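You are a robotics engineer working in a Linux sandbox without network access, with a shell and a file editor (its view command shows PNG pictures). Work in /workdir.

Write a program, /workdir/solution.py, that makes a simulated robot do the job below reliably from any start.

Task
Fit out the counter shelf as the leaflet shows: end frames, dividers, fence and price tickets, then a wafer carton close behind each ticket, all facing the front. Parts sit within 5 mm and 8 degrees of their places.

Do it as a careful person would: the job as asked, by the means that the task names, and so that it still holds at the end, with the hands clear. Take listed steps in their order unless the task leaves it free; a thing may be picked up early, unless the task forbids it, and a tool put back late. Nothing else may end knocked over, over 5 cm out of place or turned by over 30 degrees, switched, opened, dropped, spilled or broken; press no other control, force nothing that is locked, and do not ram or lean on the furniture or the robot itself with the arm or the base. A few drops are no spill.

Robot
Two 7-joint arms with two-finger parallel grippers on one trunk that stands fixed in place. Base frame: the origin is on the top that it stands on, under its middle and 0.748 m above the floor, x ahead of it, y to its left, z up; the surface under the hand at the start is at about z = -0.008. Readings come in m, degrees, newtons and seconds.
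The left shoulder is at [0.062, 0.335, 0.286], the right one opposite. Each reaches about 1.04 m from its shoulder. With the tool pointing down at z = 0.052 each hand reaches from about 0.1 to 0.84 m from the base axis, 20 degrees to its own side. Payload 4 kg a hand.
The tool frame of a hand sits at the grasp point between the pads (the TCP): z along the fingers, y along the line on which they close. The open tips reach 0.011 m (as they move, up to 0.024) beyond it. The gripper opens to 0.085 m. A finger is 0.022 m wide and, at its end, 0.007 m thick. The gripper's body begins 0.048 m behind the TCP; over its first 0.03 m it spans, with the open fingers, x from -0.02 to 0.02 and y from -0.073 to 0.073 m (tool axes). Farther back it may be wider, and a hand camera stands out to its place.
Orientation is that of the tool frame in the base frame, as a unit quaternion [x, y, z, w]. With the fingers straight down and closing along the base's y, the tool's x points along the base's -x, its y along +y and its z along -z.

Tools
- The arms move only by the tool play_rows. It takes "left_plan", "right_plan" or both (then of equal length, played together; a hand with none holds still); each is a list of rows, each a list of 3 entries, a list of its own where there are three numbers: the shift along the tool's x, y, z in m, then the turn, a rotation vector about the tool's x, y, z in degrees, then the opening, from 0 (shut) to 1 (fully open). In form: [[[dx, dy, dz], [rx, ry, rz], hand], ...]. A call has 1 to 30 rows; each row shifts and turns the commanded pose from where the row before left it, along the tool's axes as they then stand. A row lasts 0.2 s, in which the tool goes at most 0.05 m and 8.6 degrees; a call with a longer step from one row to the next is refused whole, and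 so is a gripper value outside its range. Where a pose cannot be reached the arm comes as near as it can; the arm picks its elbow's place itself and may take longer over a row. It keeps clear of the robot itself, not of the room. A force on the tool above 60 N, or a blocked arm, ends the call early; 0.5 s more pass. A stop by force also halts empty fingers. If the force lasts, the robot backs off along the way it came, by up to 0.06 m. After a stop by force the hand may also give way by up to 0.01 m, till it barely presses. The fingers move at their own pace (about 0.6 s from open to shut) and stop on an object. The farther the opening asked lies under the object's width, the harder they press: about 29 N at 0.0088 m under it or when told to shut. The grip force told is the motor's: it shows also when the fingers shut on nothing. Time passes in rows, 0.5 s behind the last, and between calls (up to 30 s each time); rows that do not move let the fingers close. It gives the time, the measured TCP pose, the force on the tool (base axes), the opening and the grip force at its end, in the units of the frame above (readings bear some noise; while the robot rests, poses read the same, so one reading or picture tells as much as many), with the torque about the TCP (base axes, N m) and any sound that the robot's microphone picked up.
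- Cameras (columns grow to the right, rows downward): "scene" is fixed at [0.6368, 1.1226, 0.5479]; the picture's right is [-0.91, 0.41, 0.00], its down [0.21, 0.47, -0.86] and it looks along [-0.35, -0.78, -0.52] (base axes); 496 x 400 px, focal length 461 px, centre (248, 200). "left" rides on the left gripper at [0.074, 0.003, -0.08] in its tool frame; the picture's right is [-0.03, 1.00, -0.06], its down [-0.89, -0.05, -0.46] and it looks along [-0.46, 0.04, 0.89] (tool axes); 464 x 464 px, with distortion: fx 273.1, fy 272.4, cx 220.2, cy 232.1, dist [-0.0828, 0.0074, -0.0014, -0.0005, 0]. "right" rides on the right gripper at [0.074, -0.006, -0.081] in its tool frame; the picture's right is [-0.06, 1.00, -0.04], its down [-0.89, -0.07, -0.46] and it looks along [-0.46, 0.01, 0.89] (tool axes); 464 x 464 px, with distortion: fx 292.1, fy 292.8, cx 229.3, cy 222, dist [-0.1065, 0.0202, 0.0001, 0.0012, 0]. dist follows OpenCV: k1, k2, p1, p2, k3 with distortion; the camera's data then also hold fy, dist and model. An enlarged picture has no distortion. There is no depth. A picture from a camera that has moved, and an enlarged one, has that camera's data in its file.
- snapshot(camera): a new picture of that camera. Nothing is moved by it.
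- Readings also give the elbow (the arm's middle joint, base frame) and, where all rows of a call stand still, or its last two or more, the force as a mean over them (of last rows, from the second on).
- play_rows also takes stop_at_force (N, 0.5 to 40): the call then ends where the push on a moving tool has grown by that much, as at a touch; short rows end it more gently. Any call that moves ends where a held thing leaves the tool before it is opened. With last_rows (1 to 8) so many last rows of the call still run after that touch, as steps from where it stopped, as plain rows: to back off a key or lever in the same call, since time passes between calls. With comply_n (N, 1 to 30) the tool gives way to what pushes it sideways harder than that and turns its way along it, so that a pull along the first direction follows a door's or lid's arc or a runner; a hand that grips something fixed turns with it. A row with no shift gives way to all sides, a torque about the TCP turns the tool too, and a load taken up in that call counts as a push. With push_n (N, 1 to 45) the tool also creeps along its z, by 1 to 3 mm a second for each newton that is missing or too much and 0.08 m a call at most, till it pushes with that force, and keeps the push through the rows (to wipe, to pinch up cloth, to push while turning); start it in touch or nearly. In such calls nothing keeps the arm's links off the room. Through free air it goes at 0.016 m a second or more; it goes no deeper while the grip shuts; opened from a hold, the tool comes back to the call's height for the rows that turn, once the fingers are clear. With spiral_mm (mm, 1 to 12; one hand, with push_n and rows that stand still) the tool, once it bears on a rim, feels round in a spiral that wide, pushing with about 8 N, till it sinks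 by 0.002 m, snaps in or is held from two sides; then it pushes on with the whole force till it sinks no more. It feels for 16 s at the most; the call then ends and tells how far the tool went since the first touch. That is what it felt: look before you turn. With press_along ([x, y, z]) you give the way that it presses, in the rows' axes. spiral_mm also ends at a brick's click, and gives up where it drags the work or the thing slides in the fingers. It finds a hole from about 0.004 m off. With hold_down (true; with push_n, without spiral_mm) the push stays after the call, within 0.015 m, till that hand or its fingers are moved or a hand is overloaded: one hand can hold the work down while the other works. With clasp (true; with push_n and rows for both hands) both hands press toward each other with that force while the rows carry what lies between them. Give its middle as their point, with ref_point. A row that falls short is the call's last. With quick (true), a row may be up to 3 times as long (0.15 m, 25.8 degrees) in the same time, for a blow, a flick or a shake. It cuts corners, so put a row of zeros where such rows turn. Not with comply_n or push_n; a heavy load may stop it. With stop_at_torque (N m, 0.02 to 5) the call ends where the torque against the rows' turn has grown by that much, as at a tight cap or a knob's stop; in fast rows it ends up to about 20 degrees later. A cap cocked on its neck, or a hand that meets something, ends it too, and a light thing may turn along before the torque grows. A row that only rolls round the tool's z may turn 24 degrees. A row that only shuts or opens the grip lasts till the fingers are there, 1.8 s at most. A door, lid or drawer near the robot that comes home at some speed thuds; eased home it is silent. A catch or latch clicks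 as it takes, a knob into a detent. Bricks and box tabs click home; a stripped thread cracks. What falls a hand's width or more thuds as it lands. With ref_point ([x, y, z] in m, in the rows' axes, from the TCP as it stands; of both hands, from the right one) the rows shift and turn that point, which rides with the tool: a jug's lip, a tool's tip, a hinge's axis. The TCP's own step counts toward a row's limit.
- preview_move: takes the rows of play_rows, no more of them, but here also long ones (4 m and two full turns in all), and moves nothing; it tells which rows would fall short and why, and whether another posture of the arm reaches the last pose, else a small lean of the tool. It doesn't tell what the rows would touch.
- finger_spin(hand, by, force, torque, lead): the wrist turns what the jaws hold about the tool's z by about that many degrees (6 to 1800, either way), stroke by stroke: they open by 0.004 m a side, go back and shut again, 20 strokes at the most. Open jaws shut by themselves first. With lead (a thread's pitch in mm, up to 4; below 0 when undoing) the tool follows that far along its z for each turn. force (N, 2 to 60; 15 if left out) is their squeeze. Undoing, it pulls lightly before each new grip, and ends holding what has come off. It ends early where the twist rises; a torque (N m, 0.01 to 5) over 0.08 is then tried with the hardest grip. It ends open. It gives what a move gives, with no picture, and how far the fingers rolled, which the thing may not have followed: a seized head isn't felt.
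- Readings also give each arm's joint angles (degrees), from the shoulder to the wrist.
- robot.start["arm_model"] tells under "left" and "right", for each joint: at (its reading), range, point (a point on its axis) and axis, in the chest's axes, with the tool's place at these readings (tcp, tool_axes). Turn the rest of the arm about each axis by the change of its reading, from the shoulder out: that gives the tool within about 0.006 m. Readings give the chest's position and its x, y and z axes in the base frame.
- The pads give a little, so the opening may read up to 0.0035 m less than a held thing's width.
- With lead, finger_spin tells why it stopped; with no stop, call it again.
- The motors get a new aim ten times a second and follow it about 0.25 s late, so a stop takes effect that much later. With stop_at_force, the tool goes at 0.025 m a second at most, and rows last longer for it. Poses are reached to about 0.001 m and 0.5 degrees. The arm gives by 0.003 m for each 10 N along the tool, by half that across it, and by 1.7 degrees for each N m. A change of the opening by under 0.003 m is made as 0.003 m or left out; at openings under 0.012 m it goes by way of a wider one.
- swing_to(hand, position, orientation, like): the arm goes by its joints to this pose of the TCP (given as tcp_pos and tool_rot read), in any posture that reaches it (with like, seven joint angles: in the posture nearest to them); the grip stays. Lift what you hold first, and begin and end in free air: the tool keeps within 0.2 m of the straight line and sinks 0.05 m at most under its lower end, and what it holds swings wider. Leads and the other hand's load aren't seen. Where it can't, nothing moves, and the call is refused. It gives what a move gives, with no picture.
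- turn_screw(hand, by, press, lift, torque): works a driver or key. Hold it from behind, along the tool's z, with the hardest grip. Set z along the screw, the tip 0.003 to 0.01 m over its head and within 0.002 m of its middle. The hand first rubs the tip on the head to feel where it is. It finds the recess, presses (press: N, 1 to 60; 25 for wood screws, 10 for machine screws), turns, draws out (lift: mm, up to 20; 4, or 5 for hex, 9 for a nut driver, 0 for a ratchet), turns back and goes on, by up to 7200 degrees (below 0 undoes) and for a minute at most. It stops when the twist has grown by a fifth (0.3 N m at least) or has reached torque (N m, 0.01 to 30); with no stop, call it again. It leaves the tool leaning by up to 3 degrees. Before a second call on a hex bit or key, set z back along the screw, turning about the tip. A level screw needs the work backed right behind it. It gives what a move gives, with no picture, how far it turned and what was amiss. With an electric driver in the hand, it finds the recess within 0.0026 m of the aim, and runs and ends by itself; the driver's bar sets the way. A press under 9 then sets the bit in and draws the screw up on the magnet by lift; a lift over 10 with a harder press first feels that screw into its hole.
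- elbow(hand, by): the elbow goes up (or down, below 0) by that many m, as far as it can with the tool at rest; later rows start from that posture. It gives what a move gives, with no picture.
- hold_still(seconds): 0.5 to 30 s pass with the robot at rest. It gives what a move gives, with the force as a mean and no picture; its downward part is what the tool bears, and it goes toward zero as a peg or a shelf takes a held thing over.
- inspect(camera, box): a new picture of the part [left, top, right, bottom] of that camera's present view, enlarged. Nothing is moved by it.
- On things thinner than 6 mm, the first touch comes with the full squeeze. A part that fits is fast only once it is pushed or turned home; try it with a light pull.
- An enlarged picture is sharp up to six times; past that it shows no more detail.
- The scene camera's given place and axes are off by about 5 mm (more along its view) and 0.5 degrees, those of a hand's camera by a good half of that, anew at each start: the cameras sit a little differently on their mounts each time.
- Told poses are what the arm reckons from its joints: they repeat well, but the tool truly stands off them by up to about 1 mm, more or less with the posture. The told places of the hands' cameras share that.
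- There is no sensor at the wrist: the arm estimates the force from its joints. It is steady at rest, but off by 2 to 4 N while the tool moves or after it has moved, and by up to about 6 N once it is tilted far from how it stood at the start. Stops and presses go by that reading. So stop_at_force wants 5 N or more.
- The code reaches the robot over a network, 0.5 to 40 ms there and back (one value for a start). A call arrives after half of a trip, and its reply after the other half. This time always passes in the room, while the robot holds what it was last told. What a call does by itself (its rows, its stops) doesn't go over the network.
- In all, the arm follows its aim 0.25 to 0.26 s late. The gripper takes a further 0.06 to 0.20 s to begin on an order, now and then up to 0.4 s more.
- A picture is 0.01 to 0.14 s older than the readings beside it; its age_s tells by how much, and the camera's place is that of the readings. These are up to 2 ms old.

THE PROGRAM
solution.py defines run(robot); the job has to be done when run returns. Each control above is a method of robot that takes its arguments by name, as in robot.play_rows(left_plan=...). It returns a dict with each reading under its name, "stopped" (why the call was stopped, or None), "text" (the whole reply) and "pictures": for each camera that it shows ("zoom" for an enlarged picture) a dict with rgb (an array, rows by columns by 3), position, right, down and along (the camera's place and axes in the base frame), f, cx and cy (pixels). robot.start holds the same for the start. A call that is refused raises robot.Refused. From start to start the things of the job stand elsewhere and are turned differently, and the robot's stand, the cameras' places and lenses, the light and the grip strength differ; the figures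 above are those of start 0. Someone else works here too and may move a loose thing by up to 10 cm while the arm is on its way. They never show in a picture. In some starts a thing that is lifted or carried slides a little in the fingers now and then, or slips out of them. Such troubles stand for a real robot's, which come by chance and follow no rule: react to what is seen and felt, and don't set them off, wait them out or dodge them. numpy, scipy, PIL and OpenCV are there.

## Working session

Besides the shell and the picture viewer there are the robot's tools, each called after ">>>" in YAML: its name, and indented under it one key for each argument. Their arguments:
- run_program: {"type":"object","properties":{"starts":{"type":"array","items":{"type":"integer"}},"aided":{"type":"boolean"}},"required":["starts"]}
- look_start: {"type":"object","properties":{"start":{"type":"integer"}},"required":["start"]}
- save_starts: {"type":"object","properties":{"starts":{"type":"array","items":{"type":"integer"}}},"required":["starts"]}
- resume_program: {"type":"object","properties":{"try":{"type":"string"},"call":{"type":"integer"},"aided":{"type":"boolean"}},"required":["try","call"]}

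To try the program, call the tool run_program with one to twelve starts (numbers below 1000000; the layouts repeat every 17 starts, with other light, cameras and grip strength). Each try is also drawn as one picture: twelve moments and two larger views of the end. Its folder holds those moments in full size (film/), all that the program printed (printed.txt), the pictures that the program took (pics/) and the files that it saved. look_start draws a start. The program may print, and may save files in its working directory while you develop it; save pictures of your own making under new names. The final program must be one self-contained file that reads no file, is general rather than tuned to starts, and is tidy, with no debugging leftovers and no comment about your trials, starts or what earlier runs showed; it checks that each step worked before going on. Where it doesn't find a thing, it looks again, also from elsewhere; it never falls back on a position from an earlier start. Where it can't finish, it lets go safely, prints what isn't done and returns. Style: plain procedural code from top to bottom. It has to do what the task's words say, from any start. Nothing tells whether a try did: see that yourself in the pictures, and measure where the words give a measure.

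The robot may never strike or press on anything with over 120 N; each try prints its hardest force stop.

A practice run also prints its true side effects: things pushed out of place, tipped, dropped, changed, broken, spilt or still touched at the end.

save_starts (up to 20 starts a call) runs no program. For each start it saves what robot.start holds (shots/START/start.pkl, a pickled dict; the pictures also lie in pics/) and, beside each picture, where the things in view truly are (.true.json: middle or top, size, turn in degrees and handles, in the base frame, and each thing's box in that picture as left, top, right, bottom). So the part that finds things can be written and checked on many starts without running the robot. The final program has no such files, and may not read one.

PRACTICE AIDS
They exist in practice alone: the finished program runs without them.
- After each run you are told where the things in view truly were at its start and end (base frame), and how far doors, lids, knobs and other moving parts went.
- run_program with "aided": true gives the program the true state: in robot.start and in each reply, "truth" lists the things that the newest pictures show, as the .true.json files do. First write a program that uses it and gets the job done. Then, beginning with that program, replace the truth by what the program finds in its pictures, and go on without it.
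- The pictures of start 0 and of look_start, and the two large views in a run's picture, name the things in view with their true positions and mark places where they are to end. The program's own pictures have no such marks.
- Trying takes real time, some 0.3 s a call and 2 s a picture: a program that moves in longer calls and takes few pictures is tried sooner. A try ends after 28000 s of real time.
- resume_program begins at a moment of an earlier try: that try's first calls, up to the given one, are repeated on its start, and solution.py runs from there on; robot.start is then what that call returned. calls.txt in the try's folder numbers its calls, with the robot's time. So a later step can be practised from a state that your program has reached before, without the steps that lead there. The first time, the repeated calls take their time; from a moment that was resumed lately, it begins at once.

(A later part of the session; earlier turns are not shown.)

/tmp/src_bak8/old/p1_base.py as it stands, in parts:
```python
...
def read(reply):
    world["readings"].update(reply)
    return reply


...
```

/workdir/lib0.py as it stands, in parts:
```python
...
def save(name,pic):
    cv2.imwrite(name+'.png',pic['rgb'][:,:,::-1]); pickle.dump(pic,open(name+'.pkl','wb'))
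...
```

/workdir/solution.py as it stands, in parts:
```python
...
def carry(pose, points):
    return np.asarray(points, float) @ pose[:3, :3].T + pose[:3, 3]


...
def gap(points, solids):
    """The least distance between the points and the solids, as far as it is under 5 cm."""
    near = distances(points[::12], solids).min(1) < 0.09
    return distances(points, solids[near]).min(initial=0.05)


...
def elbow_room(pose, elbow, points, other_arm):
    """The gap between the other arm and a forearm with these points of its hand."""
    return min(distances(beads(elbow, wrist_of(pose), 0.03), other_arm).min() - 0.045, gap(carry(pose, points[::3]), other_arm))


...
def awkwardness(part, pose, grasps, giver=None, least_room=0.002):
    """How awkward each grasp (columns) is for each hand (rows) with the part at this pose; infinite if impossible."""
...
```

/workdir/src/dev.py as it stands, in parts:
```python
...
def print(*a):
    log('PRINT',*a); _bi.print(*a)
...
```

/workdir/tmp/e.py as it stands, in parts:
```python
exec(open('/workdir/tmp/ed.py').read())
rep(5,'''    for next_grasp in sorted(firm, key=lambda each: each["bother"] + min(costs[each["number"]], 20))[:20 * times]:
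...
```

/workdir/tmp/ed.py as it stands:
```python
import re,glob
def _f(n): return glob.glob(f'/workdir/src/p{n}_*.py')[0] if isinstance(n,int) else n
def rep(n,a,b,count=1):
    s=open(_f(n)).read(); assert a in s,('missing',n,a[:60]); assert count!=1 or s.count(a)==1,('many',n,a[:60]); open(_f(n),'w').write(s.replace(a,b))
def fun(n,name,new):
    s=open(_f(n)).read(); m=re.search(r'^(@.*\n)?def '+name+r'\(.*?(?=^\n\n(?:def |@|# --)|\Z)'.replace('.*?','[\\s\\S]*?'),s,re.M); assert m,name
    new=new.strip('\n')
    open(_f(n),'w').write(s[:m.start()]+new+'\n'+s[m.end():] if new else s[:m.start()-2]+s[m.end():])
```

View /workdir/tmp/a.png

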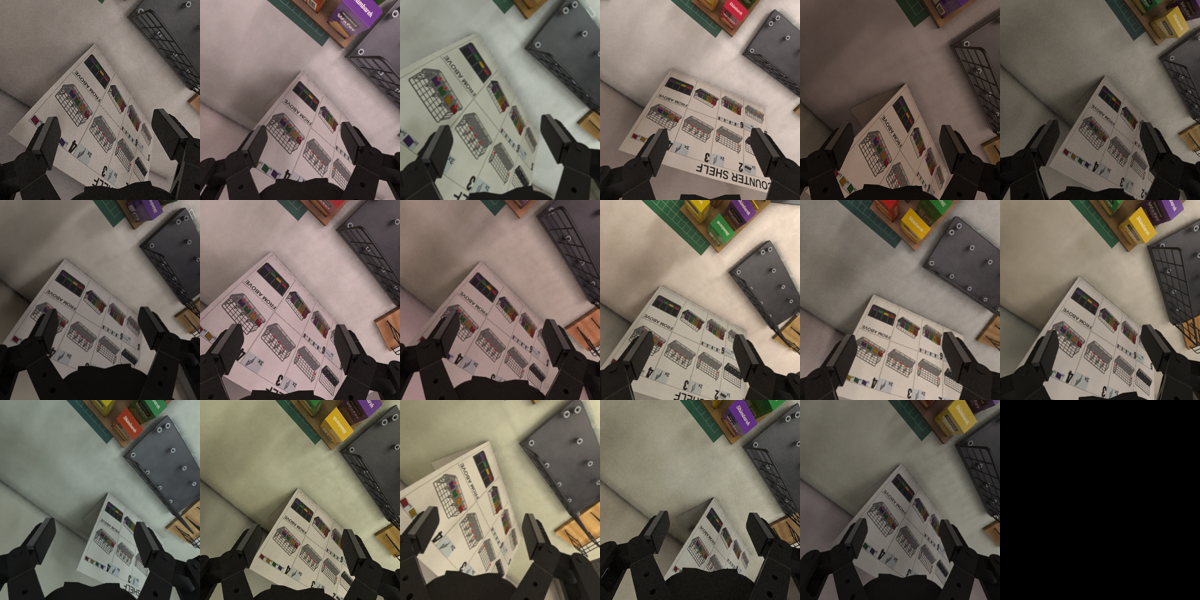

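```bash
cd /workdir; ls runs/003_start0/pics | grep -i "zoom.*png" | head -8; python3 -c "
from PIL import Image
import glob
W=Image.new('RGB',(1400,700))
W.paste(Image.open('shots/10/pics/000_right.png').crop((0,40,420,460)).resize((700,700),Image.LANCZOS).rotate(-125,Image.BICUBIC),(0,0))
z=sorted(glob.glob('runs/003_start0/pics/*zoom*.png'))
if z: W.paste(Image.open(z[0]).resize((700,int(700*Image.open(z[0]).size[1]/Image.open(z[0]).size[0]))),(700,0))
W.save('tmp/a.png')
"
```

```text
004_zoom.png
005_zoom.png
006_zoom.png
007_zoom.png
008_zoom.png
012_zoom.png
013_zoom.png
014_zoom.png
```

View /workdir/tmp/a.png

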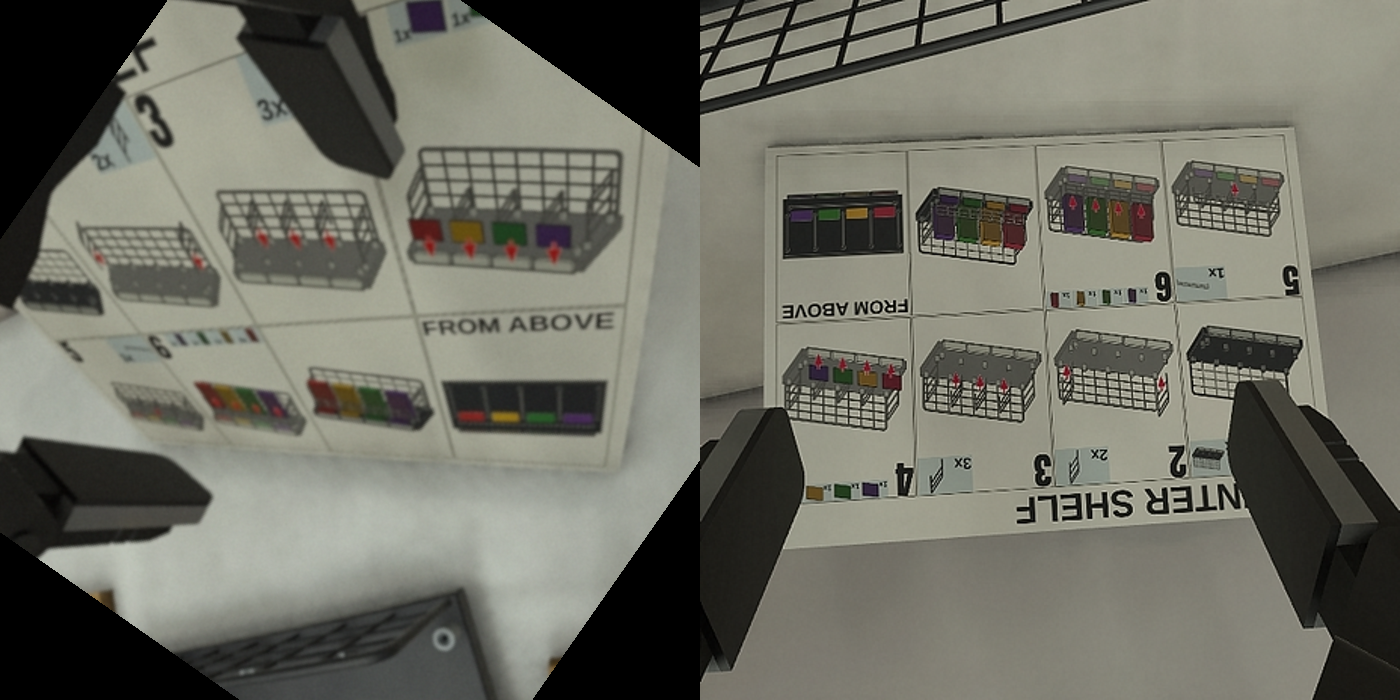

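```bash
cd /workdir; sed -n 1,62p src/p1_base.py; cat src/p[0-9]_*.py > /tmp/final.py; python3 -m pyflakes /tmp/final.py 2>&1 | head; awk 'length>130' /tmp/final.py | wc -l; awk 'length>120' /tmp/final.py | wc -l; wc -l /tmp/final.py; python3 - <<'EOF'
import ast,re
s=open('/tmp/final.py').read(); t=ast.parse(s)
for n in t.body:
    names=[n.name] if isinstance(n,ast.FunctionDef) else [x.id for tg in getattr(n,'targets',[]) for x in ast.walk(tg) if isinstance(x,ast.Name)] if isinstance(n,ast.Assign) else [a.asname or a.name for a in n.names] if isinstance(n,(ast.Import,ast.ImportFrom)) else []
    for k in names:
        if len(re.findall(r'\b'+k+r'\b',s))<2: print('unused',k)
print(re.findall(r'(?i).{20}(?:\bstart \d|trial|earlier run|debug|open\().{20}',s))
EOF
```

```text
"""Fit out the counter shelf in the leaflet's order: end frames, dividers, tickets, fence, cartons.

Lengths are in metres and angles in degrees. A pose is a 4 x 4 matrix in the base frame. The frame
of a part has its origin under the middle of its foot, x along it, -y to its front and z up.
"""
import contextlib
import functools
import itertools

import cv2
import numpy as np
from scipy.ndimage import gaussian_filter1d, map_coordinates, maximum_filter, maximum_filter1d
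from scipy.optimize import least_squares
from scipy.spatial import cKDTree
from scipy.spatial.transform import Rotation

# The kit at its nominal size; the true size is measured on the shelf. The shelf's origin lies on
# the counter under its middle front socket.
STEPS = ("end frame", "divider", "ticket", "fence", "carton")
COLOURS = ("red", "yellow", "green", "purple")  # left to right, as on the leaflet
LANES = (-0.117, -0.039, 0.039, 0.117)
RAILS = (-0.156, -0.078, 0.0, 0.078, 0.156)
SOCKETS = np.array([(x, y, 0.05) for y in (0.0, 0.1) for x in RAILS]
                   + [(-0.148, -0.024, 0.05), (0.148, -0.024, 0.05)])
RIM_INNER, RIM_OUTER = 0.0044, 0.0068
SIZE = {"end frame": (0.104, 0.004, 0.102), "divider": (0.104, 0.004, 0.062),
        "fence": (0.3, 0.004, 0.059), "ticket": (0.06, 0.003, 0.05), "carton": (0.06, 0.03, 0.125)}
BARS = {"end frame": (0.026, 0.0555, 0.085), "divider": (0.026, 0.045), "fence": (0.026, 0.042)}
SUPPLY_FLOOR, SUPPLY_TOP = 0.004, 0.019
CARTON_ROWS_APART, WEB_WIDTH = 0.065, 0.028  # in the delivery insert
# How busy and how light the print on a front (-1) or a back (1) is at each tenth of the height.
PRINTS = {("ticket", -1): ((0.3, 0.6, 0.9, 1.0, 1.0, 0.5, 0.3, 0.7, 0.5), (0.5, 0.3, -0.3, -0.4, 0.0, 0.7, -0.7, 0.6, -0.4)),
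          ("ticket", 1): ((0.0,) * 9, (0.0,) * 9),
          ("carton", -1): ((0.3, 0.2, 0.2, 0.3, 0.3, 0.4, 0.8, 0.8, 0.3), (-0.3, -0.6, 0.3, 0.5, -0.9, 0.2, 1.0, -0.8, -0.2)),
          ("carton", 1): ((0.4, 0.8, 0.9, 0.9, 0.5, 0.1, 0.3, 0.3, 0.1), (-0.5, -0.2, 0.2, 0.8, 0.1, -0.9, 0.3, 0.6, -0.3))}

# The robot.
HANDS = ("left", "right")
OTHER = {"left": "right", "right": "left"}
SHOULDER = {"left": np.array([0.06, 0.33, 0.286]), "right": np.array([0.06, -0.33, 0.286])}
POLE = (0, 0, 0.1), (-0.136, 0, 0.647)
UPPER_ARM, FOREARM, WRIST_BEHIND_TCP = 0.4208, 0.3143, 0.3095
FULL_OPENING, PINCH_DEPTH = 0.085, 0.006
PARKING = {"left": (0.22, 0.6, 0.34, 50), "right": (0.3, -0.1, 0.37, 45)}
PARKED_JOINTS = {"left": [-39, 0, 20, 101, 0, 80, 10], "right": [44, 3, 0, 92, 0, 85, 1]}

# What a detour is worth when grasps are weighed against each other.
EXTRA_CARRY, HAND_OVER = 4, 16

UP = np.array([0.0, 0.0, 1.0])
world = {}
chance = np.random.default_rng(0)


class Trouble(Exception):
    """A step did not work out."""


# ---------------------------------------------------------------- geometry

def shift(x=0.0, y=0.0, z=0.0):
    pose = np.eye(4)
python3.13: No module named pyflakes
3
29
2057 /tmp/final.py
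unused run
['   places = np.clip(trials @ levers.T + len(o', ' 0.002 * (((moved + trials) / leeway) ** 2).s']
```

```bash
cd /workdir; awk 'length>128 {print FILENAME": "FNR": "$0}' src/p[0-9]_*.py | cut -c1-220
```

```text
src/p3_vision.py: 440:         misfit += np.clip(2.5 * facing - 0.4, 0, 1) * (seen * ((busy - busy_print) ** 2 + (light - light_print) ** 2 / 3)).mean()
src/p4_motion.py: 298:         if arm and gap(carry(pose, own_points[::3]), obstacles) > 0.025 and elbow_room(pose, arm[0], own_points, other_arm) > 0.04:
src/p5_grasps.py: 228:             costs = np.max([awkwardness(part, each, usable) for each in poses[::2]], axis=0) + [press["bother"] for press in usable]
src/p7_job.py: 240:         for radius, angles in ((0, (0, 0)), (0.0015, (90, 270, 0, 180)), (0.0025, (45, 225, 135, 315)), (0.0033, (90, 270, 0, 180))):
```

```bash
cd /workdir; cat > tmp/e1.py <<'EOF'
exec(open('/workdir/tmp/ed.py').read())
rep(3,'''        misfit += np.clip(2.5 * facing - 0.4, 0, 1) * (seen * ((busy - busy_print) ** 2 + (light - light_print) ** 2 / 3)).mean()
''','''        by_row = (busy - busy_print) ** 2 + (light - light_print) ** 2 / 3
        misfit += np.clip(2.5 * facing - 0.4, 0, 1) * (seen * by_row).mean()
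''')
rep(4,'''        if arm and gap(carry(pose, own_points[::3]), obstacles) > 0.025 and elbow_room(pose, arm[0], own_points, other_arm) > 0.04:
''','''        if (arm and gap(carry(pose, own_points[::3]), obstacles) > 0.025
                and elbow_room(pose, arm[0], own_points, other_arm) > 0.04):
''')
rep(5,'''            costs = np.max([awkwardness(part, each, usable) for each in poses[::2]], axis=0) + [press["bother"] for press in usable]
''','''            costs = np.max([awkwardness(part, each, usable) for each in poses[::2]], axis=0)
            costs += [press["bother"] for press in usable]
''')
rep(7,'''        for radius, angles in ((0, (0, 0)), (0.0015, (90, 270, 0, 180)), (0.0025, (45, 225, 135, 315)), (0.0033, (90, 270, 0, 180))):
''','''        square, diagonal = (90, 270, 0, 180), (45, 225, 135, 315)
        for radius, angles in ((0, (0, 0)), (0.0015, square), (0.0025, diagonal), (0.0033, square)):
''')
EOF
python3 tmp/e1.py; cat src/p[0-9]_*.py > solution.py; python3 -c "import ast; ast.parse(open('solution.py').read())"; md5sum solution.py; cp solution.py /tmp/final_v1.py
```

```text
0cf46bf4374d007ee184d86de0cab4b4  solution.py
```

>>> run_program:
  starts: [3012,3013,3014,3015,3016,3017,3018,3019,3020,3021,3022,3023]

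```text
start 3012: the program ran to its end; ended at 1054 s after 734 calls; force stops 0; side effects: none; picture: runs/032_start3012/film.png
truly, at the start (base frame, m): counter shelf middle [0.342, 0.341, 0.07], turned -122.0 degrees; wire fence middle [0.581, 0.63, 0.026], turned -25.0 degrees; tall end frame middle [0.651, 0.489, 0.048], turned -115.0 degrees; tall end frame middle [0.596, 0.514, 0.048], turned -115.0 degrees; low wire divider middle [0.538, 0.54, 0.028], turned -115.0 degrees; low wire divider middle [0.483, 0.565, 0.028], turned -115.0 degrees; low wire divider middle [0.429, 0.591, 0.028], turned -115.0 degrees; raspberry wafer carton middle [0.167, 0.046, 0.059], turned 47.0 degrees; yellow price ticket middle [0.132, 0.201, 0.022], turned 47.0 degrees; honey wafer carton middle [0.228, 0.113, 0.059], turned 47.0 degrees; green price ticket middle [0.071, 0.135, 0.022], turned -133.0 degrees; pandan wafer carton middle [0.18, 0.157, 0.059], turned -133.0 degrees; purple price ticket middle [0.099, 0.232, 0.022], turned -133.0 degrees; taro wafer carton middle [0.119, 0.091, 0.059], turned 47.0 degrees; counter shelf leaflet middle [0.61, 0.113, 0.125], turned -119.0 degrees; drilled block middle [0.55, 0.563, 0.002], turned -115.0 degrees
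truly, at the end (base frame, m): counter shelf middle [0.342, 0.341, 0.07], turned -122.0 degrees; wire fence middle [0.295, 0.371, 0.052], turned 58.0 degrees; tall end frame middle [0.439, 0.461, 0.074], turned 148.0 degrees; tall end frame middle [0.274, 0.197, 0.074], turned 148.0 degrees; low wire divider middle [0.316, 0.264, 0.054], turned 148.0 degrees; low wire divider middle [0.358, 0.331, 0.054], turned 148.0 degrees; low wire divider middle [0.398, 0.397, 0.054], turned 148.0 degrees; red price ticket middle [0.331, 0.487, 0.026], turned -122.0 degrees; raspberry wafer carton middle [0.379, 0.457, 0.085], turned -122.0 degrees; yellow price ticket middle [0.29, 0.42, 0.026], turned -122.0 degrees; honey wafer carton middle [0.34, 0.39, 0.085], turned -122.0 degrees; green price ticket middle [0.249, 0.353, 0.026], turned -122.0 degrees; pandan wafer carton middle [0.297, 0.322, 0.085], turned -122.0 degrees; purple price ticket middle [0.207, 0.286, 0.026], turned -122.0 degrees; taro wafer carton middle [0.256, 0.256, 0.085], turned -122.0 degrees
The shelf is fitted out.

start 3013: the program ran to its end; ended at 1219 s after 826 calls; force stops 0; side effects: none; picture: runs/032_start3013/film.png
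truly, at the start (base frame, m): counter shelf middle [0.397, 0.38, 0.072], turned -153.0 degrees; wire fence middle [0.661, 0.638, 0.029], turned -62.0 degrees; tall end frame middle [0.632, 0.485, 0.05], turned -152.0 degrees; tall end frame middle [0.604, 0.537, 0.05], turned -152.0 degrees; low wire divider middle [0.574, 0.593, 0.03], turned -152.0 degrees; low wire divider middle [0.546, 0.645, 0.03], turned -152.0 degrees; low wire divider middle [0.518, 0.697, 0.03], turned -152.0 degrees; red price ticket middle [0.072, 0.228, 0.024], turned 42.0 degrees; raspberry wafer carton middle [0.144, 0.147, 0.061], turned 42.0 degrees; yellow price ticket middle [0.102, 0.195, 0.024], turned 42.0 degrees; honey wafer carton middle [0.254, 0.158, 0.061], turned 42.0 degrees; green price ticket middle [0.139, 0.287, 0.024], turned 42.0 degrees; pandan wafer carton middle [0.187, 0.099, 0.061], turned 42.0 degrees; purple price ticket middle [0.168, 0.254, 0.024], turned 42.0 degrees; taro wafer carton middle [0.211, 0.206, 0.061], turned 40.0 degrees; counter shelf leaflet middle [0.592, 0.098, 0.128], turned -133.0 degrees
truly, at the end (base frame, m): counter shelf middle [0.397, 0.38, 0.072], turned -153.0 degrees; wire fence middle [0.372, 0.43, 0.054], turned -153.0 degrees; tall end frame middle [0.266, 0.294, 0.075], turned 117.0 degrees; tall end frame middle [0.542, 0.434, 0.075], turned 117.0 degrees; low wire divider middle [0.405, 0.364, 0.056], turned 117.0 degrees; low wire divider middle [0.474, 0.399, 0.056], turned -63.0 degrees; low wire divider middle [0.336, 0.33, 0.056], turned 117.0 degrees; red price ticket middle [0.462, 0.508, 0.028], turned -153.0 degrees; raspberry wafer carton middle [0.487, 0.457, 0.087], turned -154.0 degrees; yellow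 price ticket middle [0.394, 0.474, 0.028], turned -153.0 degrees; honey wafer carton middle [0.419, 0.423, 0.087], turned -154.0 degrees; green price ticket middle [0.324, 0.438, 0.028], turned -153.0 degrees; pandan wafer carton middle [0.351, 0.388, 0.087], turned -154.0 degrees; purple price ticket middle [0.256, 0.404, 0.028], turned -153.0 degrees; taro wafer carton middle [0.281, 0.355, 0.087], turned -154.0 degrees
The fence: it is not where it was.
The shelf is fitted out.

start 3014: the program ran to its end; ended at 1056 s after 744 calls; force stops 0; side effects: none; picture: runs/032_start3014/film.png
truly, at the start (base frame, m): counter shelf middle [0.372, 0.354, 0.076], turned -131.0 degrees; wire fence middle [0.601, 0.67, 0.03], turned -30.0 degrees; tall end frame middle [0.661, 0.514, 0.053], turned -120.0 degrees; tall end frame middle [0.605, 0.546, 0.053], turned -120.0 degrees; low wire divider middle [0.547, 0.58, 0.032], turned -120.0 degrees; low wire divider middle [0.492, 0.612, 0.032], turned -120.0 degrees; low wire divider middle [0.436, 0.644, 0.032], turned -120.0 degrees; red price ticket middle [0.076, 0.159, 0.025], turned 48.0 degrees; raspberry wafer carton middle [0.243, 0.139, 0.065], turned 48.0 degrees; yellow price ticket middle [0.04, 0.19, 0.025], turned -131.0 degrees; honey wafer carton middle [0.18, 0.067, 0.065], turned 49.0 degrees; green price ticket middle [0.139, 0.231, 0.025], turned -131.0 degrees; pandan wafer carton middle [0.191, 0.185, 0.065], turned 49.0 degrees; purple price ticket middle [0.103, 0.262, 0.025], turned -131.0 degrees; taro wafer carton middle [0.128, 0.113, 0.065], turned 49.0 degrees; drilled block middle [0.561, 0.602, 0.004], turned -120.0 degrees
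truly, at the end (base frame, m): counter shelf middle [0.372, 0.354, 0.076], turned -131.0 degrees; wire fence middle [0.328, 0.394, 0.058], turned 49.0 degrees; tall end frame middle [0.275, 0.215, 0.081], turned 139.0 degrees; tall end frame middle [0.495, 0.465, 0.081], turned 139.0 degrees; low wire divider middle [0.386, 0.341, 0.059], turned 139.0 degrees; low wire divider middle [0.442, 0.404, 0.059], turned -41.0 degrees; low wire divider middle [0.331, 0.278, 0.059], turned 139.0 degrees; red price ticket middle [0.386, 0.508, 0.029], turned -131.0 degrees; raspberry wafer carton middle [0.432, 0.468, 0.093], turned -132.0 degrees; yellow price ticket middle [0.331, 0.445, 0.029], turned -131.0 degrees; honey wafer carton middle [0.378, 0.406, 0.093], turned -131.0 degrees; green price ticket middle [0.275, 0.384, 0.029], turned -131.0 degrees; pandan wafer carton middle [0.322, 0.343, 0.093], turned -131.0 degrees; purple price ticket middle [0.22, 0.321, 0.029], turned -131.0 degrees; taro wafer carton middle [0.268, 0.281, 0.093], turned -131.0 degrees
The shelf is fitted out.

start 3015: the program ran to its end; ended at 1108 s after 770 calls; force stops 0; side effects: none; picture: runs/032_start3015/film.png
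truly, at the start (base frame, m): counter shelf middle [0.359, 0.369, 0.072], turned -136.0 degrees; wire fence middle [0.639, 0.643, 0.027], turned -43.0 degrees; tall end frame middle [0.661, 0.482, 0.049], turned -133.0 degrees; tall end frame middle [0.616, 0.524, 0.049], turned -133.0 degrees; low wire divider middle [0.568, 0.569, 0.028], turned -133.0 degrees; low wire divider middle [0.523, 0.611, 0.028], turned -133.0 degrees; low wire divider middle [0.477, 0.653, 0.028], turned -133.0 degrees; red price ticket middle [0.049, 0.201, 0.022], turned 46.0 degrees; raspberry wafer carton middle [0.13, 0.122, 0.061], turned 45.0 degrees; yellow price ticket middle [0.147, 0.236, 0.022], turned 46.0 degrees; honey wafer carton middle [0.243, 0.142, 0.061], turned -134.0 degrees; green price ticket middle [0.113, 0.268, 0.022], turned 46.0 degrees; pandan wafer carton middle [0.179, 0.075, 0.061], turned 46.0 degrees; purple price ticket middle [0.082, 0.169, 0.022], turned 46.0 degrees; taro wafer carton middle [0.195, 0.189, 0.061], turned 46.0 degrees; counter shelf leaflet middle [0.645, 0.141, 0.125], turned -132.0 degrees
truly, at the end (base frame, m): counter shelf middle [0.359, 0.369, 0.072], turned -136.0 degrees; wire fence middle [0.318, 0.411, 0.053], turned 44.0 degrees; tall end frame middle [0.486, 0.466, 0.076], turned 134.0 degrees; tall end frame middle [0.255, 0.242, 0.076], turned 134.0 degrees; low wire divider middle [0.372, 0.356, 0.055], turned 134.0 degrees; low wire divider middle [0.43, 0.412, 0.055], turned 134.0 degrees; low wire divider middle [0.314, 0.299, 0.055], turned 134.0 degrees; red price ticket middle [0.384, 0.516, 0.026], turned -136.0 degrees; raspberry wafer carton middle [0.423, 0.476, 0.088], turned -136.0 degrees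; yellow price ticket middle [0.326, 0.461, 0.026], turned -136.0 degrees; honey wafer carton middle [0.366, 0.42, 0.088], turned -135.0 degrees; green price ticket middle [0.268, 0.405, 0.026], turned -135.0 degrees; pandan wafer carton middle [0.309, 0.364, 0.088], turned -136.0 degrees; purple price ticket middle [0.211, 0.349, 0.026], turned -136.0 degrees; taro wafer carton middle [0.25, 0.307, 0.088], turned -136.0 degrees
The fence: the left hand did not arrive (stopped in row 4 (left hand): the held thing left the tool; the commanded pose is now the measured one).
The fence slipped out of the fingers.
The shelf is fitted out.

start 3016: the program ran to its end; ended at 1113 s after 742 calls; force stops 0; side effects: none; picture: runs/032_start3016/film.png
truly, at the start (base frame, m): counter shelf middle [0.383, 0.273, 0.071], turned -133.0 degrees; wire fence middle [0.631, 0.541, 0.028], turned -34.0 degrees; tall end frame middle [0.677, 0.392, 0.05], turned -124.0 degrees; tall end frame middle [0.627, 0.425, 0.05], turned -124.0 degrees; low wire divider middle [0.575, 0.46, 0.03], turned -124.0 degrees; low wire divider middle [0.526, 0.493, 0.03], turned -124.0 degrees; low wire divider middle [0.477, 0.527, 0.03], turned -124.0 degrees; red price ticket middle [0.067, 0.23, 0.024], turned 43.0 degrees; raspberry wafer carton middle [0.076, 0.089, 0.061], turned 43.0 degrees; yellow price ticket middle [0.032, 0.136, 0.024], turned 43.0 degrees; honey wafer carton middle [0.141, 0.15, 0.061], turned 43.0 degrees; pandan wafer carton middle [0.12, 0.042, 0.061], turned 43.0 degrees; purple price ticket middle [0.097, 0.197, 0.024], turned 43.0 degrees; taro wafer carton middle [0.185, 0.103, 0.061], turned -135.0 degrees; counter shelf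 leaflet middle [0.567, 0.005, 0.128], turned -156.0 degrees; drilled block middle [0.59, 0.48, 0.004], turned -124.0 degrees
truly, at the end (base frame, m): counter shelf middle [0.383, 0.273, 0.071], turned -133.0 degrees; wire fence middle [0.343, 0.31, 0.054], turned 47.0 degrees; tall end frame middle [0.5, 0.371, 0.075], turned 137.0 degrees; tall end frame middle [0.292, 0.151, 0.075], turned 137.0 degrees; low wire divider middle [0.395, 0.261, 0.055], turned 137.0 degrees; low wire divider middle [0.448, 0.317, 0.055], turned 137.0 degrees; low wire divider middle [0.342, 0.203, 0.055], turned 137.0 degrees; red price ticket middle [0.4, 0.416, 0.028], turned -133.0 degrees; raspberry wafer carton middle [0.443, 0.377, 0.087], turned -133.0 degrees; yellow price ticket middle [0.347, 0.359, 0.028], turned -133.0 degrees; honey wafer carton middle [0.389, 0.319, 0.087], turned -133.0 degrees; green price ticket middle [0.295, 0.304, 0.028], turned -133.0 degrees; pandan wafer carton middle [0.335, 0.264, 0.087], turned -133.0 degrees; purple price ticket middle [0.241, 0.247, 0.028], turned -133.0 degrees; taro wafer carton middle [0.284, 0.208, 0.087], turned -133.0 degrees; counter shelf leaflet middle [0.567, 0.005, 0.128], turned -156.0 degrees
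The shelf is fitted out.

start 3017: the program ran to its end; ended at 1117 s after 741 calls; force stops 0; side effects: none; picture: runs/032_start3017/film.png
truly, at the start (base frame, m): counter shelf middle [0.366, 0.354, 0.071], turned -138.0 degrees; wire fence middle [0.672, 0.557, 0.028], turned -53.0 degrees; tall end frame middle [0.666, 0.401, 0.049], turned -143.0 degrees; tall end frame middle [0.63, 0.448, 0.049], turned -143.0 degrees; low wire divider middle [0.593, 0.496, 0.029], turned -143.0 degrees; low wire divider middle [0.558, 0.542, 0.029], turned -143.0 degrees; low wire divider middle [0.522, 0.59, 0.029], turned -143.0 degrees; red price ticket middle [0.162, 0.231, 0.023], turned 41.0 degrees; raspberry wafer carton middle [0.138, 0.125, 0.06], turned 41.0 degrees; yellow price ticket middle [0.133, 0.265, 0.023], turned 41.0 degrees; honey wafer carton middle [0.18, 0.077, 0.06], turned -139.0 degrees; green price ticket middle [0.095, 0.173, 0.023], turned 41.0 degrees; pandan wafer carton middle [0.204, 0.183, 0.06], turned -139.0 degrees; purple price ticket middle [0.066, 0.206, 0.023], turned 41.0 degrees; taro wafer carton middle [0.246, 0.135, 0.06], turned 41.0 degrees; drilled block middle [0.612, 0.512, 0.004], turned -143.0 degrees
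truly, at the end (base frame, m): counter shelf middle [0.366, 0.354, 0.071], turned -138.0 degrees; wire fence middle [0.33, 0.394, 0.054], turned -138.0 degrees; tall end frame middle [0.266, 0.239, 0.075], turned 132.0 degrees; tall end frame middle [0.492, 0.443, 0.075], turned 132.0 degrees; low wire divider middle [0.378, 0.34, 0.055], turned 132.0 degrees; low wire divider middle [0.434, 0.391, 0.055], turned 132.0 degrees; low wire divider middle [0.321, 0.289, 0.055], turned 132.0 degrees; red price ticket middle [0.396, 0.494, 0.027], turned -138.0 degrees; raspberry wafer carton middle [0.434, 0.452, 0.086], turned -138.0 degrees; yellow price ticket middle [0.338, 0.442, 0.027], turned -138.0 degrees; honey wafer carton middle [0.376, 0.4, 0.086], turned -138.0 degrees; green price ticket middle [0.281, 0.391, 0.027], turned -138.0 degrees; pandan wafer carton middle [0.319, 0.349, 0.086], turned -138.0 degrees; purple price ticket middle [0.225, 0.34, 0.027], turned -138.0 degrees; taro wafer carton middle [0.263, 0.297, 0.086], turned -138.0 degrees
The shelf is fitted out.

start 3018: the program ran to its end; ended at 1080 s after 731 calls; force stops 0; side effects: none; picture: runs/032_start3018/film.png
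truly, at the start (base frame, m): counter shelf middle [0.368, 0.366, 0.07], turned -142.0 degrees; wire fence middle [0.635, 0.636, 0.028], turned -43.0 degrees; tall end frame middle [0.658, 0.483, 0.049], turned -133.0 degrees; tall end frame middle [0.615, 0.523, 0.049], turned -133.0 degrees; low wire divider middle [0.569, 0.565, 0.029], turned -133.0 degrees; low wire divider middle [0.526, 0.605, 0.029], turned -133.0 degrees; low wire divider middle [0.482, 0.645, 0.029], turned -133.0 degrees; red price ticket middle [0.118, 0.268, 0.023], turned 46.0 degrees; raspberry wafer carton middle [0.179, 0.084, 0.06], turned 46.0 degrees; yellow price ticket middle [0.088, 0.174, 0.023], turned -134.0 degrees; honey wafer carton middle [0.241, 0.147, 0.06], turned 46.0 degrees; green price ticket middle [0.15, 0.237, 0.023], turned 46.0 degrees; pandan wafer carton middle [0.133, 0.129, 0.06], turned 46.0 degrees; purple price ticket middle [0.056, 0.205, 0.023], turned 46.0 degrees; taro wafer carton middle [0.195, 0.192, 0.06], turned 46.0 degrees; counter shelf leaflet middle [0.576, 0.083, 0.127], turned -142.0 degrees
truly, at the end (base frame, m): counter shelf middle [0.368, 0.366, 0.07], turned -142.0 degrees; wire fence middle [0.335, 0.408, 0.053], turned 38.0 degrees; tall end frame middle [0.259, 0.259, 0.074], turned 128.0 degrees; tall end frame middle [0.5, 0.446, 0.074], turned 128.0 degrees; low wire divider middle [0.319, 0.304, 0.055], turned 128.0 degrees; low wire divider middle [0.44, 0.399, 0.055], turned 128.0 degrees; low wire divider middle [0.379, 0.351, 0.055], turned 128.0 degrees; red price ticket middle [0.407, 0.503, 0.027], turned -143.0 degrees; raspberry wafer carton middle [0.443, 0.459, 0.085], turned -142.0 degrees; yellow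 price ticket middle [0.346, 0.455, 0.027], turned -143.0 degrees; honey wafer carton middle [0.381, 0.41, 0.085], turned -143.0 degrees; green price ticket middle [0.286, 0.409, 0.027], turned -142.0 degrees; pandan wafer carton middle [0.321, 0.367, 0.085], turned -143.0 degrees; purple price ticket middle [0.225, 0.361, 0.027], turned -142.0 degrees; taro wafer carton middle [0.26, 0.317, 0.085], turned -143.0 degrees; counter shelf leaflet middle [0.576, 0.083, 0.127], turned -142.0 degrees
The shelf is fitted out.

start 3019: the program ran to its end; ended at 1083 s after 745 calls; force stops 0; side effects: none; picture: runs/032_start3019/film.png
truly, at the start (base frame, m): counter shelf middle [0.369, 0.299, 0.066], turned -132.0 degrees; wire fence middle [0.604, 0.561, 0.023], turned -42.0 degrees; tall end frame middle [0.63, 0.409, 0.044], turned -132.0 degrees; tall end frame middle [0.586, 0.448, 0.044], turned -132.0 degrees; low wire divider middle [0.539, 0.489, 0.025], turned -132.0 degrees; low wire divider middle [0.495, 0.528, 0.025], turned -132.0 degrees; low wire divider middle [0.451, 0.567, 0.025], turned -132.0 degrees; red price ticket middle [0.027, 0.199, 0.019], turned 39.0 degrees; raspberry wafer carton middle [0.134, 0.065, 0.055], turned 39.0 degrees; yellow price ticket middle [0.124, 0.22, 0.019], turned -141.0 degrees; honey wafer carton middle [0.203, 0.12, 0.055], turned 39.0 degrees; green price ticket middle [0.096, 0.254, 0.019], turned -142.0 degrees; pandan wafer carton middle [0.095, 0.115, 0.055], turned -141.0 degrees; purple price ticket middle [0.055, 0.165, 0.019], turned -141.0 degrees; taro wafer carton middle [0.163, 0.17, 0.055], turned -141.0 degrees; counter shelf leaflet middle [0.51, 0.004, 0.123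], turned -153.0 degrees
truly, at the end (base frame, m): counter shelf middle [0.369, 0.299, 0.066], turned -132.0 degrees; wire fence middle [0.329, 0.336, 0.049], turned 48.0 degrees; tall end frame middle [0.487, 0.404, 0.07], turned 138.0 degrees; tall end frame middle [0.281, 0.173, 0.07], turned 138.0 degrees; low wire divider middle [0.382, 0.287, 0.05], turned 138.0 degrees; low wire divider middle [0.332, 0.23, 0.05], turned 138.0 degrees; low wire divider middle [0.433, 0.345, 0.05], turned 138.0 degrees; red price ticket middle [0.383, 0.441, 0.023], turned -132.0 degrees; raspberry wafer carton middle [0.425, 0.405, 0.081], turned -132.0 degrees; yellow price ticket middle [0.332, 0.383, 0.023], turned -132.0 degrees; honey wafer carton middle [0.373, 0.347, 0.081], turned -132.0 degrees; green price ticket middle [0.281, 0.327, 0.023], turned -132.0 degrees; pandan wafer carton middle [0.322, 0.29, 0.081], turned -132.0 degrees; purple price ticket middle [0.23, 0.27, 0.023], turned -132.0 degrees; taro wafer carton middle [0.27, 0.232, 0.081], turned -131.0 degrees; counter shelf leaflet middle [0.51, 0.004, 0.123], turned -153.0 degrees
The shelf is fitted out.

start 3020: the program ran to its end; ended at 1074 s after 767 calls; force stops 0; side effects: none; picture: runs/032_start3020/film.png
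truly, at the start (base frame, m): counter shelf middle [0.313, 0.338, 0.066], turned -123.0 degrees; wire fence middle [0.503, 0.63, 0.026], turned -36.0 degrees; tall end frame middle [0.542, 0.488, 0.046], turned -126.0 degrees; tall end frame middle [0.496, 0.521, 0.046], turned -126.0 degrees; low wire divider middle [0.448, 0.555, 0.027], turned -126.0 degrees; low wire divider middle [0.402, 0.588, 0.027], turned -126.0 degrees; low wire divider middle [0.357, 0.621, 0.027], turned -126.0 degrees; red price ticket middle [0.065, 0.206, 0.021], turned 52.0 degrees; raspberry wafer carton middle [0.194, 0.105, 0.056], turned 52.0 degrees; yellow price ticket middle [0.098, 0.18, 0.021], turned 52.0 degrees; honey wafer carton middle [0.142, 0.039, 0.056], turned 52.0 degrees; green price ticket middle [0.013, 0.14, 0.021], turned -128.0 degrees; pandan wafer carton middle [0.146, 0.143, 0.056], turned 52.0 degrees; purple price ticket middle [0.046, 0.114, 0.021], turned 52.0 degrees; taro wafer carton middle [0.094, 0.076, 0.056], turned 52.0 degrees; counter shelf leaflet middle [0.518, 0.051, 0.127], turned -114.0 degrees
truly, at the end (base frame, m): counter shelf middle [0.313, 0.338, 0.066], turned -123.0 degrees; wire fence middle [0.269, 0.366, 0.05], turned 57.0 degrees; tall end frame middle [0.406, 0.451, 0.07], turned 147.0 degrees; tall end frame middle [0.246, 0.203, 0.07], turned 147.0 degrees; low wire divider middle [0.287, 0.267, 0.051], turned 147.0 degrees; low wire divider middle [0.327, 0.328, 0.051], turned 147.0 degrees; low wire divider middle [0.366, 0.389, 0.051], turned 147.0 degrees; red price ticket middle [0.305, 0.473, 0.025], turned -122.0 degrees; raspberry wafer carton middle [0.349, 0.446, 0.081], turned -122.0 degrees; yellow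 price ticket middle [0.265, 0.412, 0.025], turned -123.0 degrees; honey wafer carton middle [0.31, 0.384, 0.081], turned -122.0 degrees; green price ticket middle [0.225, 0.351, 0.025], turned -123.0 degrees; pandan wafer carton middle [0.272, 0.322, 0.081], turned -123.0 degrees; purple price ticket middle [0.185, 0.289, 0.025], turned -123.0 degrees; taro wafer carton middle [0.233, 0.261, 0.081], turned -122.0 degrees; counter shelf leaflet middle [0.518, 0.051, 0.127], turned -114.0 degrees
The shelf is fitted out.

start 3021: the program ran to its end; ended at 1094 s after 765 calls; force stops 0; side effects: none; picture: runs/032_start3021/film.png
truly, at the start (base frame, m): counter shelf middle [0.374, 0.317, 0.063], turned -144.0 degrees; wire fence middle [0.66, 0.546, 0.022], turned -53.0 degrees; tall end frame middle [0.655, 0.397, 0.042], turned -143.0 degrees; tall end frame middle [0.621, 0.443, 0.042], turned -143.0 degrees; low wire divider middle [0.584, 0.491, 0.023], turned -143.0 degrees; low wire divider middle [0.55, 0.536, 0.023], turned -143.0 degrees; low wire divider middle [0.516, 0.582, 0.023], turned -143.0 degrees; red price ticket middle [0.064, 0.161, 0.017], turned 38.0 degrees; raspberry wafer carton middle [0.14, 0.064, 0.053], turned 38.0 degrees; yellow price ticket middle [0.131, 0.214, 0.017], turned -142.0 degrees; honey wafer carton middle [0.169, 0.165, 0.053], turned 38.0 degrees; green price ticket middle [0.105, 0.247, 0.017], turned 38.0 degrees; pandan wafer carton middle [0.102, 0.113, 0.053], turned -142.0 degrees; purple price ticket middle [0.038, 0.194, 0.017], turned -142.0 degrees; taro wafer carton middle [0.207, 0.117, 0.053], turned -142.0 degrees; counter shelf leaflet middle [0.631, 0.053, 0.123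], turned -154.0 degrees
truly, at the end (base frame, m): counter shelf middle [0.374, 0.317, 0.063], turned -144.0 degrees; wire fence middle [0.343, 0.359, 0.046], turned 36.0 degrees; tall end frame middle [0.506, 0.391, 0.067], turned 126.0 degrees; tall end frame middle [0.266, 0.218, 0.067], turned 126.0 degrees; low wire divider middle [0.444, 0.346, 0.048], turned 126.0 degrees; low wire divider middle [0.385, 0.304, 0.048], turned 126.0 degrees; low wire divider middle [0.324, 0.26, 0.048], turned 126.0 degrees; red price ticket middle [0.416, 0.447, 0.021], turned -144.0 degrees; raspberry wafer carton middle [0.448, 0.404, 0.078], turned -144.0 degrees; yellow price ticket middle [0.356, 0.405, 0.021], turned -144.0 degrees; honey wafer carton middle [0.388, 0.362, 0.078], turned -144.0 degrees; green price ticket middle [0.296, 0.361, 0.021], turned -144.0 degrees; pandan wafer carton middle [0.328, 0.317, 0.078], turned -144.0 degrees; purple price ticket middle [0.236, 0.318, 0.021], turned -144.0 degrees; taro wafer carton middle [0.267, 0.275, 0.078], turned -144.0 degrees
The divider: the left hand was stopped (stopped in row 7 (left hand): the held thing left the tool; the commanded pose is now the measured one).
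The divider slipped out of the fingers.
The shelf is fitted out.

start 3022: the program ran to its end; ended at 1068 s after 754 calls; force stops 0; side effects: none; picture: runs/032_start3022/film.png
truly, at the start (base frame, m): counter shelf middle [0.401, 0.351, 0.07], turned -140.0 degrees; wire fence middle [0.68, 0.581, 0.03], turned -46.0 degrees; tall end frame middle [0.694, 0.436, 0.05], turned -136.0 degrees; tall end frame middle [0.655, 0.476, 0.05], turned -136.0 degrees; low wire divider middle [0.614, 0.518, 0.031], turned -136.0 degrees; low wire divider middle [0.575, 0.558, 0.031], turned -136.0 degrees; low wire divider middle [0.536, 0.598, 0.031], turned -136.0 degrees; red price ticket middle [0.165, 0.246, 0.026], turned -135.0 degrees; raspberry wafer carton middle [0.15, 0.144, 0.06], turned -135.0 degrees; yellow price ticket middle [0.077, 0.216, 0.026], turned 46.0 degrees; honey wafer carton middle [0.251, 0.161, 0.06], turned 44.0 degrees; green price ticket middle [0.136, 0.275, 0.026], turned 45.0 degrees; pandan wafer carton middle [0.193, 0.102, 0.06], turned 45.0 degrees; purple price ticket middle [0.107, 0.187, 0.026], turned -135.0 degrees; taro wafer carton middle [0.208, 0.204, 0.06], turned 47.0 degrees; counter shelf leaflet middle [0.618, 0.093, 0.131], turned -135.0 degrees
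truly, at the end (base frame, m): counter shelf middle [0.401, 0.351, 0.07], turned -140.0 degrees; wire fence middle [0.368, 0.391, 0.054], turned 40.0 degrees; tall end frame middle [0.304, 0.246, 0.074], turned 130.0 degrees; tall end frame middle [0.525, 0.434, 0.074], turned 130.0 degrees; low wire divider middle [0.413, 0.34, 0.055], turned 130.0 degrees; low wire divider middle [0.467, 0.386, 0.055], turned 131.0 degrees; low wire divider middle [0.357, 0.292, 0.055], turned 131.0 degrees; red price ticket middle [0.432, 0.482, 0.029], turned -139.0 degrees; raspberry wafer carton middle [0.467, 0.441, 0.084], turned -140.0 degrees; yellow price ticket middle [0.378, 0.435, 0.029], turned -140.0 degrees; honey wafer carton middle [0.413, 0.394, 0.084], turned -139.0 degrees; green price ticket middle [0.322, 0.389, 0.029], turned -139.0 degrees; pandan wafer carton middle [0.357, 0.347, 0.084], turned -139.0 degrees; purple price ticket middle [0.266, 0.342, 0.029], turned -139.0 degrees; taro wafer carton middle [0.303, 0.3, 0.084], turned -140.0 degrees
The shelf is fitted out.

start 3023: the program ran to its end; ended at 1172 s after 772 calls; force stops 0; side effects: none; picture: runs/032_start3023/film.png
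truly, at the start (base frame, m): counter shelf middle [0.395, 0.342, 0.071], turned -135.0 degrees; wire fence middle [0.643, 0.612, 0.03], turned -43.0 degrees; tall end frame middle [0.664, 0.465, 0.05], turned -133.0 degrees; tall end frame middle [0.622, 0.503, 0.05], turned -133.0 degrees; low wire divider middle [0.579, 0.544, 0.032], turned -133.0 degrees; low wire divider middle [0.537, 0.583, 0.032], turned -133.0 degrees; low wire divider middle [0.496, 0.621, 0.032], turned -133.0 degrees; red price ticket middle [0.141, 0.266, 0.026], turned 40.0 degrees; raspberry wafer carton middle [0.142, 0.132, 0.061], turned 40.0 degrees; yellow price ticket middle [0.168, 0.234, 0.026], turned -140.0 degrees; honey wafer carton middle [0.182, 0.085, 0.061], turned 40.0 degrees; green price ticket middle [0.103, 0.179, 0.026], turned 39.0 degrees; pandan wafer carton middle [0.207, 0.187, 0.061], turned 40.0 degrees; purple price ticket middle [0.076, 0.212, 0.026], turned -140.0 degrees; taro wafer carton middle [0.246, 0.14, 0.061], turned -141.0 degrees; counter shelf leaflet middle [0.596, 0.025, 0.131], turned -131.0 degrees
truly, at the end (base frame, m): counter shelf middle [0.395, 0.342, 0.071], turned -135.0 degrees; wire fence middle [0.358, 0.378, 0.055], turned 45.0 degrees; tall end frame middle [0.305, 0.227, 0.075], turned 135.0 degrees; tall end frame middle [0.509, 0.434, 0.075], turned 135.0 degrees; low wire divider middle [0.355, 0.278, 0.056], turned 135.0 degrees; low wire divider middle [0.458, 0.383, 0.056], turned 135.0 degrees; low wire divider middle [0.406, 0.329, 0.056], turned 135.0 degrees; red price ticket middle [0.415, 0.478, 0.03], turned -135.0 degrees; raspberry wafer carton middle [0.453, 0.439, 0.086], turned -134.0 degrees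; yellow price ticket middle [0.363, 0.425, 0.03], turned -134.0 degrees; honey wafer carton middle [0.402, 0.387, 0.086], turned -134.0 degrees; green price ticket middle [0.311, 0.372, 0.03], turned -135.0 degrees; pandan wafer carton middle [0.35, 0.334, 0.086], turned -135.0 degrees; purple price ticket middle [0.26, 0.321, 0.03], turned -135.0 degrees; taro wafer carton middle [0.298, 0.283, 0.086], turned -134.0 degrees; counter shelf leaflet middle [0.596, 0.025, 0.131], turned -131.0 degrees
The shelf is fitted out.
```

```bash
cd /workdir; cat > tmp/chk.py <<'EOF'
import numpy as np,sys
# start; shelf x y yaw; fence; 2 frames; 3 dividers; then ticket, carton for red, yellow, green, purple (mm)
D='''3012 342 341 -122 295 371 439 461 274 197 316 264 358 331 398 397 331 487 379 457 290 420 340 390 249 353 297 322 207 286 256 256
3013 397 380 -153 372 430 266 294 542 434 405 364 474 399 336 330 462 508 487 457 394 474 419 423 324 438 351 388 256 404 281 355
3014 372 354 -131 328 394 275 215 495 465 386 341 442 404 331 278 386 508 432 468 331 445 378 406 275 384 322 343 220 321 268 281
3015 359 369 -136 318 411 486 466 255 242 372 356 430 412 314 299 384 516 423 476 326 461 366 420 268 405 309 364 211 349 250 307
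3016 383 273 -133 343 310 500 371 292 151 395 261 448 317 342 203 400 416 443 377 347 359 389 319 295 304 335 264 241 247 284 208
3017 366 354 -138 330 394 266 239 492 443 378 340 434 391 321 289 396 494 434 452 338 442 376 400 281 391 319 349 225 340 263 297
3018 368 366 -142 335 408 259 259 500 446 319 304 440 399 379 351 407 503 443 459 346 455 381 410 286 409 321 367 225 361 260 317
3019 369 299 -132 329 336 487 404 281 173 382 287 332 230 433 345 383 441 425 405 332 383 373 347 281 327 322 290 230 270 270 232
3020 313 338 -123 269 366 406 451 246 203 287 267 327 328 366 389 305 473 349 446 265 412 310 384 225 351 272 322 185 289 233 261
3021 374 317 -144 343 359 506 391 266 218 444 346 385 304 324 260 416 447 448 404 356 405 388 362 296 361 328 317 236 318 267 275
3022 401 351 -140 368 391 304 246 525 434 413 340 467 386 357 292 432 482 467 441 378 435 413 394 322 389 357 347 266 342 303 300
3023 395 342 -135 358 378 305 227 509 434 355 278 458 383 406 329 415 478 453 439 363 425 402 387 311 372 350 334 260 321 298 283'''
for l in D.split('\n'):
    v=list(map(float,l.split())); s=complex(v[1],v[2]); P=np.array(v[4::2])+1j*np.array(v[5::2])
    T=P[6::2]; lanes=np.array([-117,-39,39,117.]); f,o=np.polyfit(lanes-54j,T,1)
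    L=(P-o)/f; rails=np.array([-156,-78,0,78,156.])+50j
    want=np.r_[-24j,[rails[np.abs(rails-x).argmin()] for x in L[1:6]],np.column_stack([lanes-54j,lanes+2.5j]).ravel()]
    e=np.abs((L-want)*f)
    print(int(v[0]),'scale %.3f yaw off %.1f'%(abs(f),np.angle(f,deg=True)-v[3]),'shelf mid',np.round((s-o)/f,1),'fence %.1f frames %.1f dividers %.1f tickets %.1f cartons %.1f'%(e[0],e[1:3].max(),e[3:6].max(),e[6::2].max(),e[7::2].max()),len(set(want[1:6]))==5 and abs(want[1:3].real).min()==156)
EOF
python3 tmp/chk.py; python3 -c "
from PIL import Image,ImageDraw
import glob
W=Image.new('RGB',(4*360,3*290))
for i,r in enumerate(sorted(glob.glob('runs/032_*'))):
    im=Image.open(sorted(glob.glob(r+'/film/*'))[-1]).crop((200,125,410,295)).resize((360,290),Image.LANCZOS); ImageDraw.Draw(im).text((3,3),r[-4:],fill=(255,255,0)); W.paste(im,(i%4*360,i//4*290))
W.save('tmp/a.png')"
```

```text
3012 scale 1.009 yaw off 0.3 shelf mid (0.6+31j) fence 0.4 frames 4.9 dividers 2.4 tickets 0.4 cartons 1.6 True
3013 scale 0.988 yaw off -0.2 shelf mid (0.4+32j) fence 0.6 frames 1.9 dividers 0.8 tickets 0.8 cartons 1.4 True
3014 scale 1.068 yaw off -0.7 shelf mid (-0.7+31.9j) fence 1.3 frames 1.7 dividers 1.3 tickets 0.7 cartons 3.0 True
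3015 scale 1.028 yaw off -0.0 shelf mid (-0.1+32.3j) fence 0.8 frames 2.7 dividers 1.1 tickets 0.4 cartons 1.9 True
3016 scale 0.989 yaw off -0.3 shelf mid (-0.1+32.3j) fence 1.3 frames 3.2 dividers 1.9 tickets 0.9 cartons 2.5 True
3017 scale 0.983 yaw off -0.0 shelf mid (0.4+31.5j) fence 0.9 frames 1.8 dividers 1.8 tickets 0.6 cartons 2.0 True
3018 scale 0.985 yaw off -0.1 shelf mid (-0.5+31.3j) fence 1.1 frames 2.5 dividers 0.8 tickets 0.7 cartons 2.7 True
3019 scale 0.980 yaw off 0.1 shelf mid (0.2+31.8j) fence 0.7 frames 4.0 dividers 0.9 tickets 0.7 cartons 1.6 True
3020 scale 0.938 yaw off -0.1 shelf mid (-1+31.9j) fence 0.4 frames 2.4 dividers 0.8 tickets 0.4 cartons 3.7 True
3021 scale 0.947 yaw off -0.3 shelf mid (-0.7+31.9j) fence 0.8 frames 3.3 dividers 2.0 tickets 0.7 cartons 1.4 True
3022 scale 0.928 yaw off 0.1 shelf mid (-0.2+32j) fence 0.7 frames 3.7 dividers 2.3 tickets 0.9 cartons 3.5 True
3023 scale 0.944 yaw off 0.4 shelf mid 32j fence 1.3 frames 2.2 dividers 1.5 tickets 0.9 cartons 1.5 True
```

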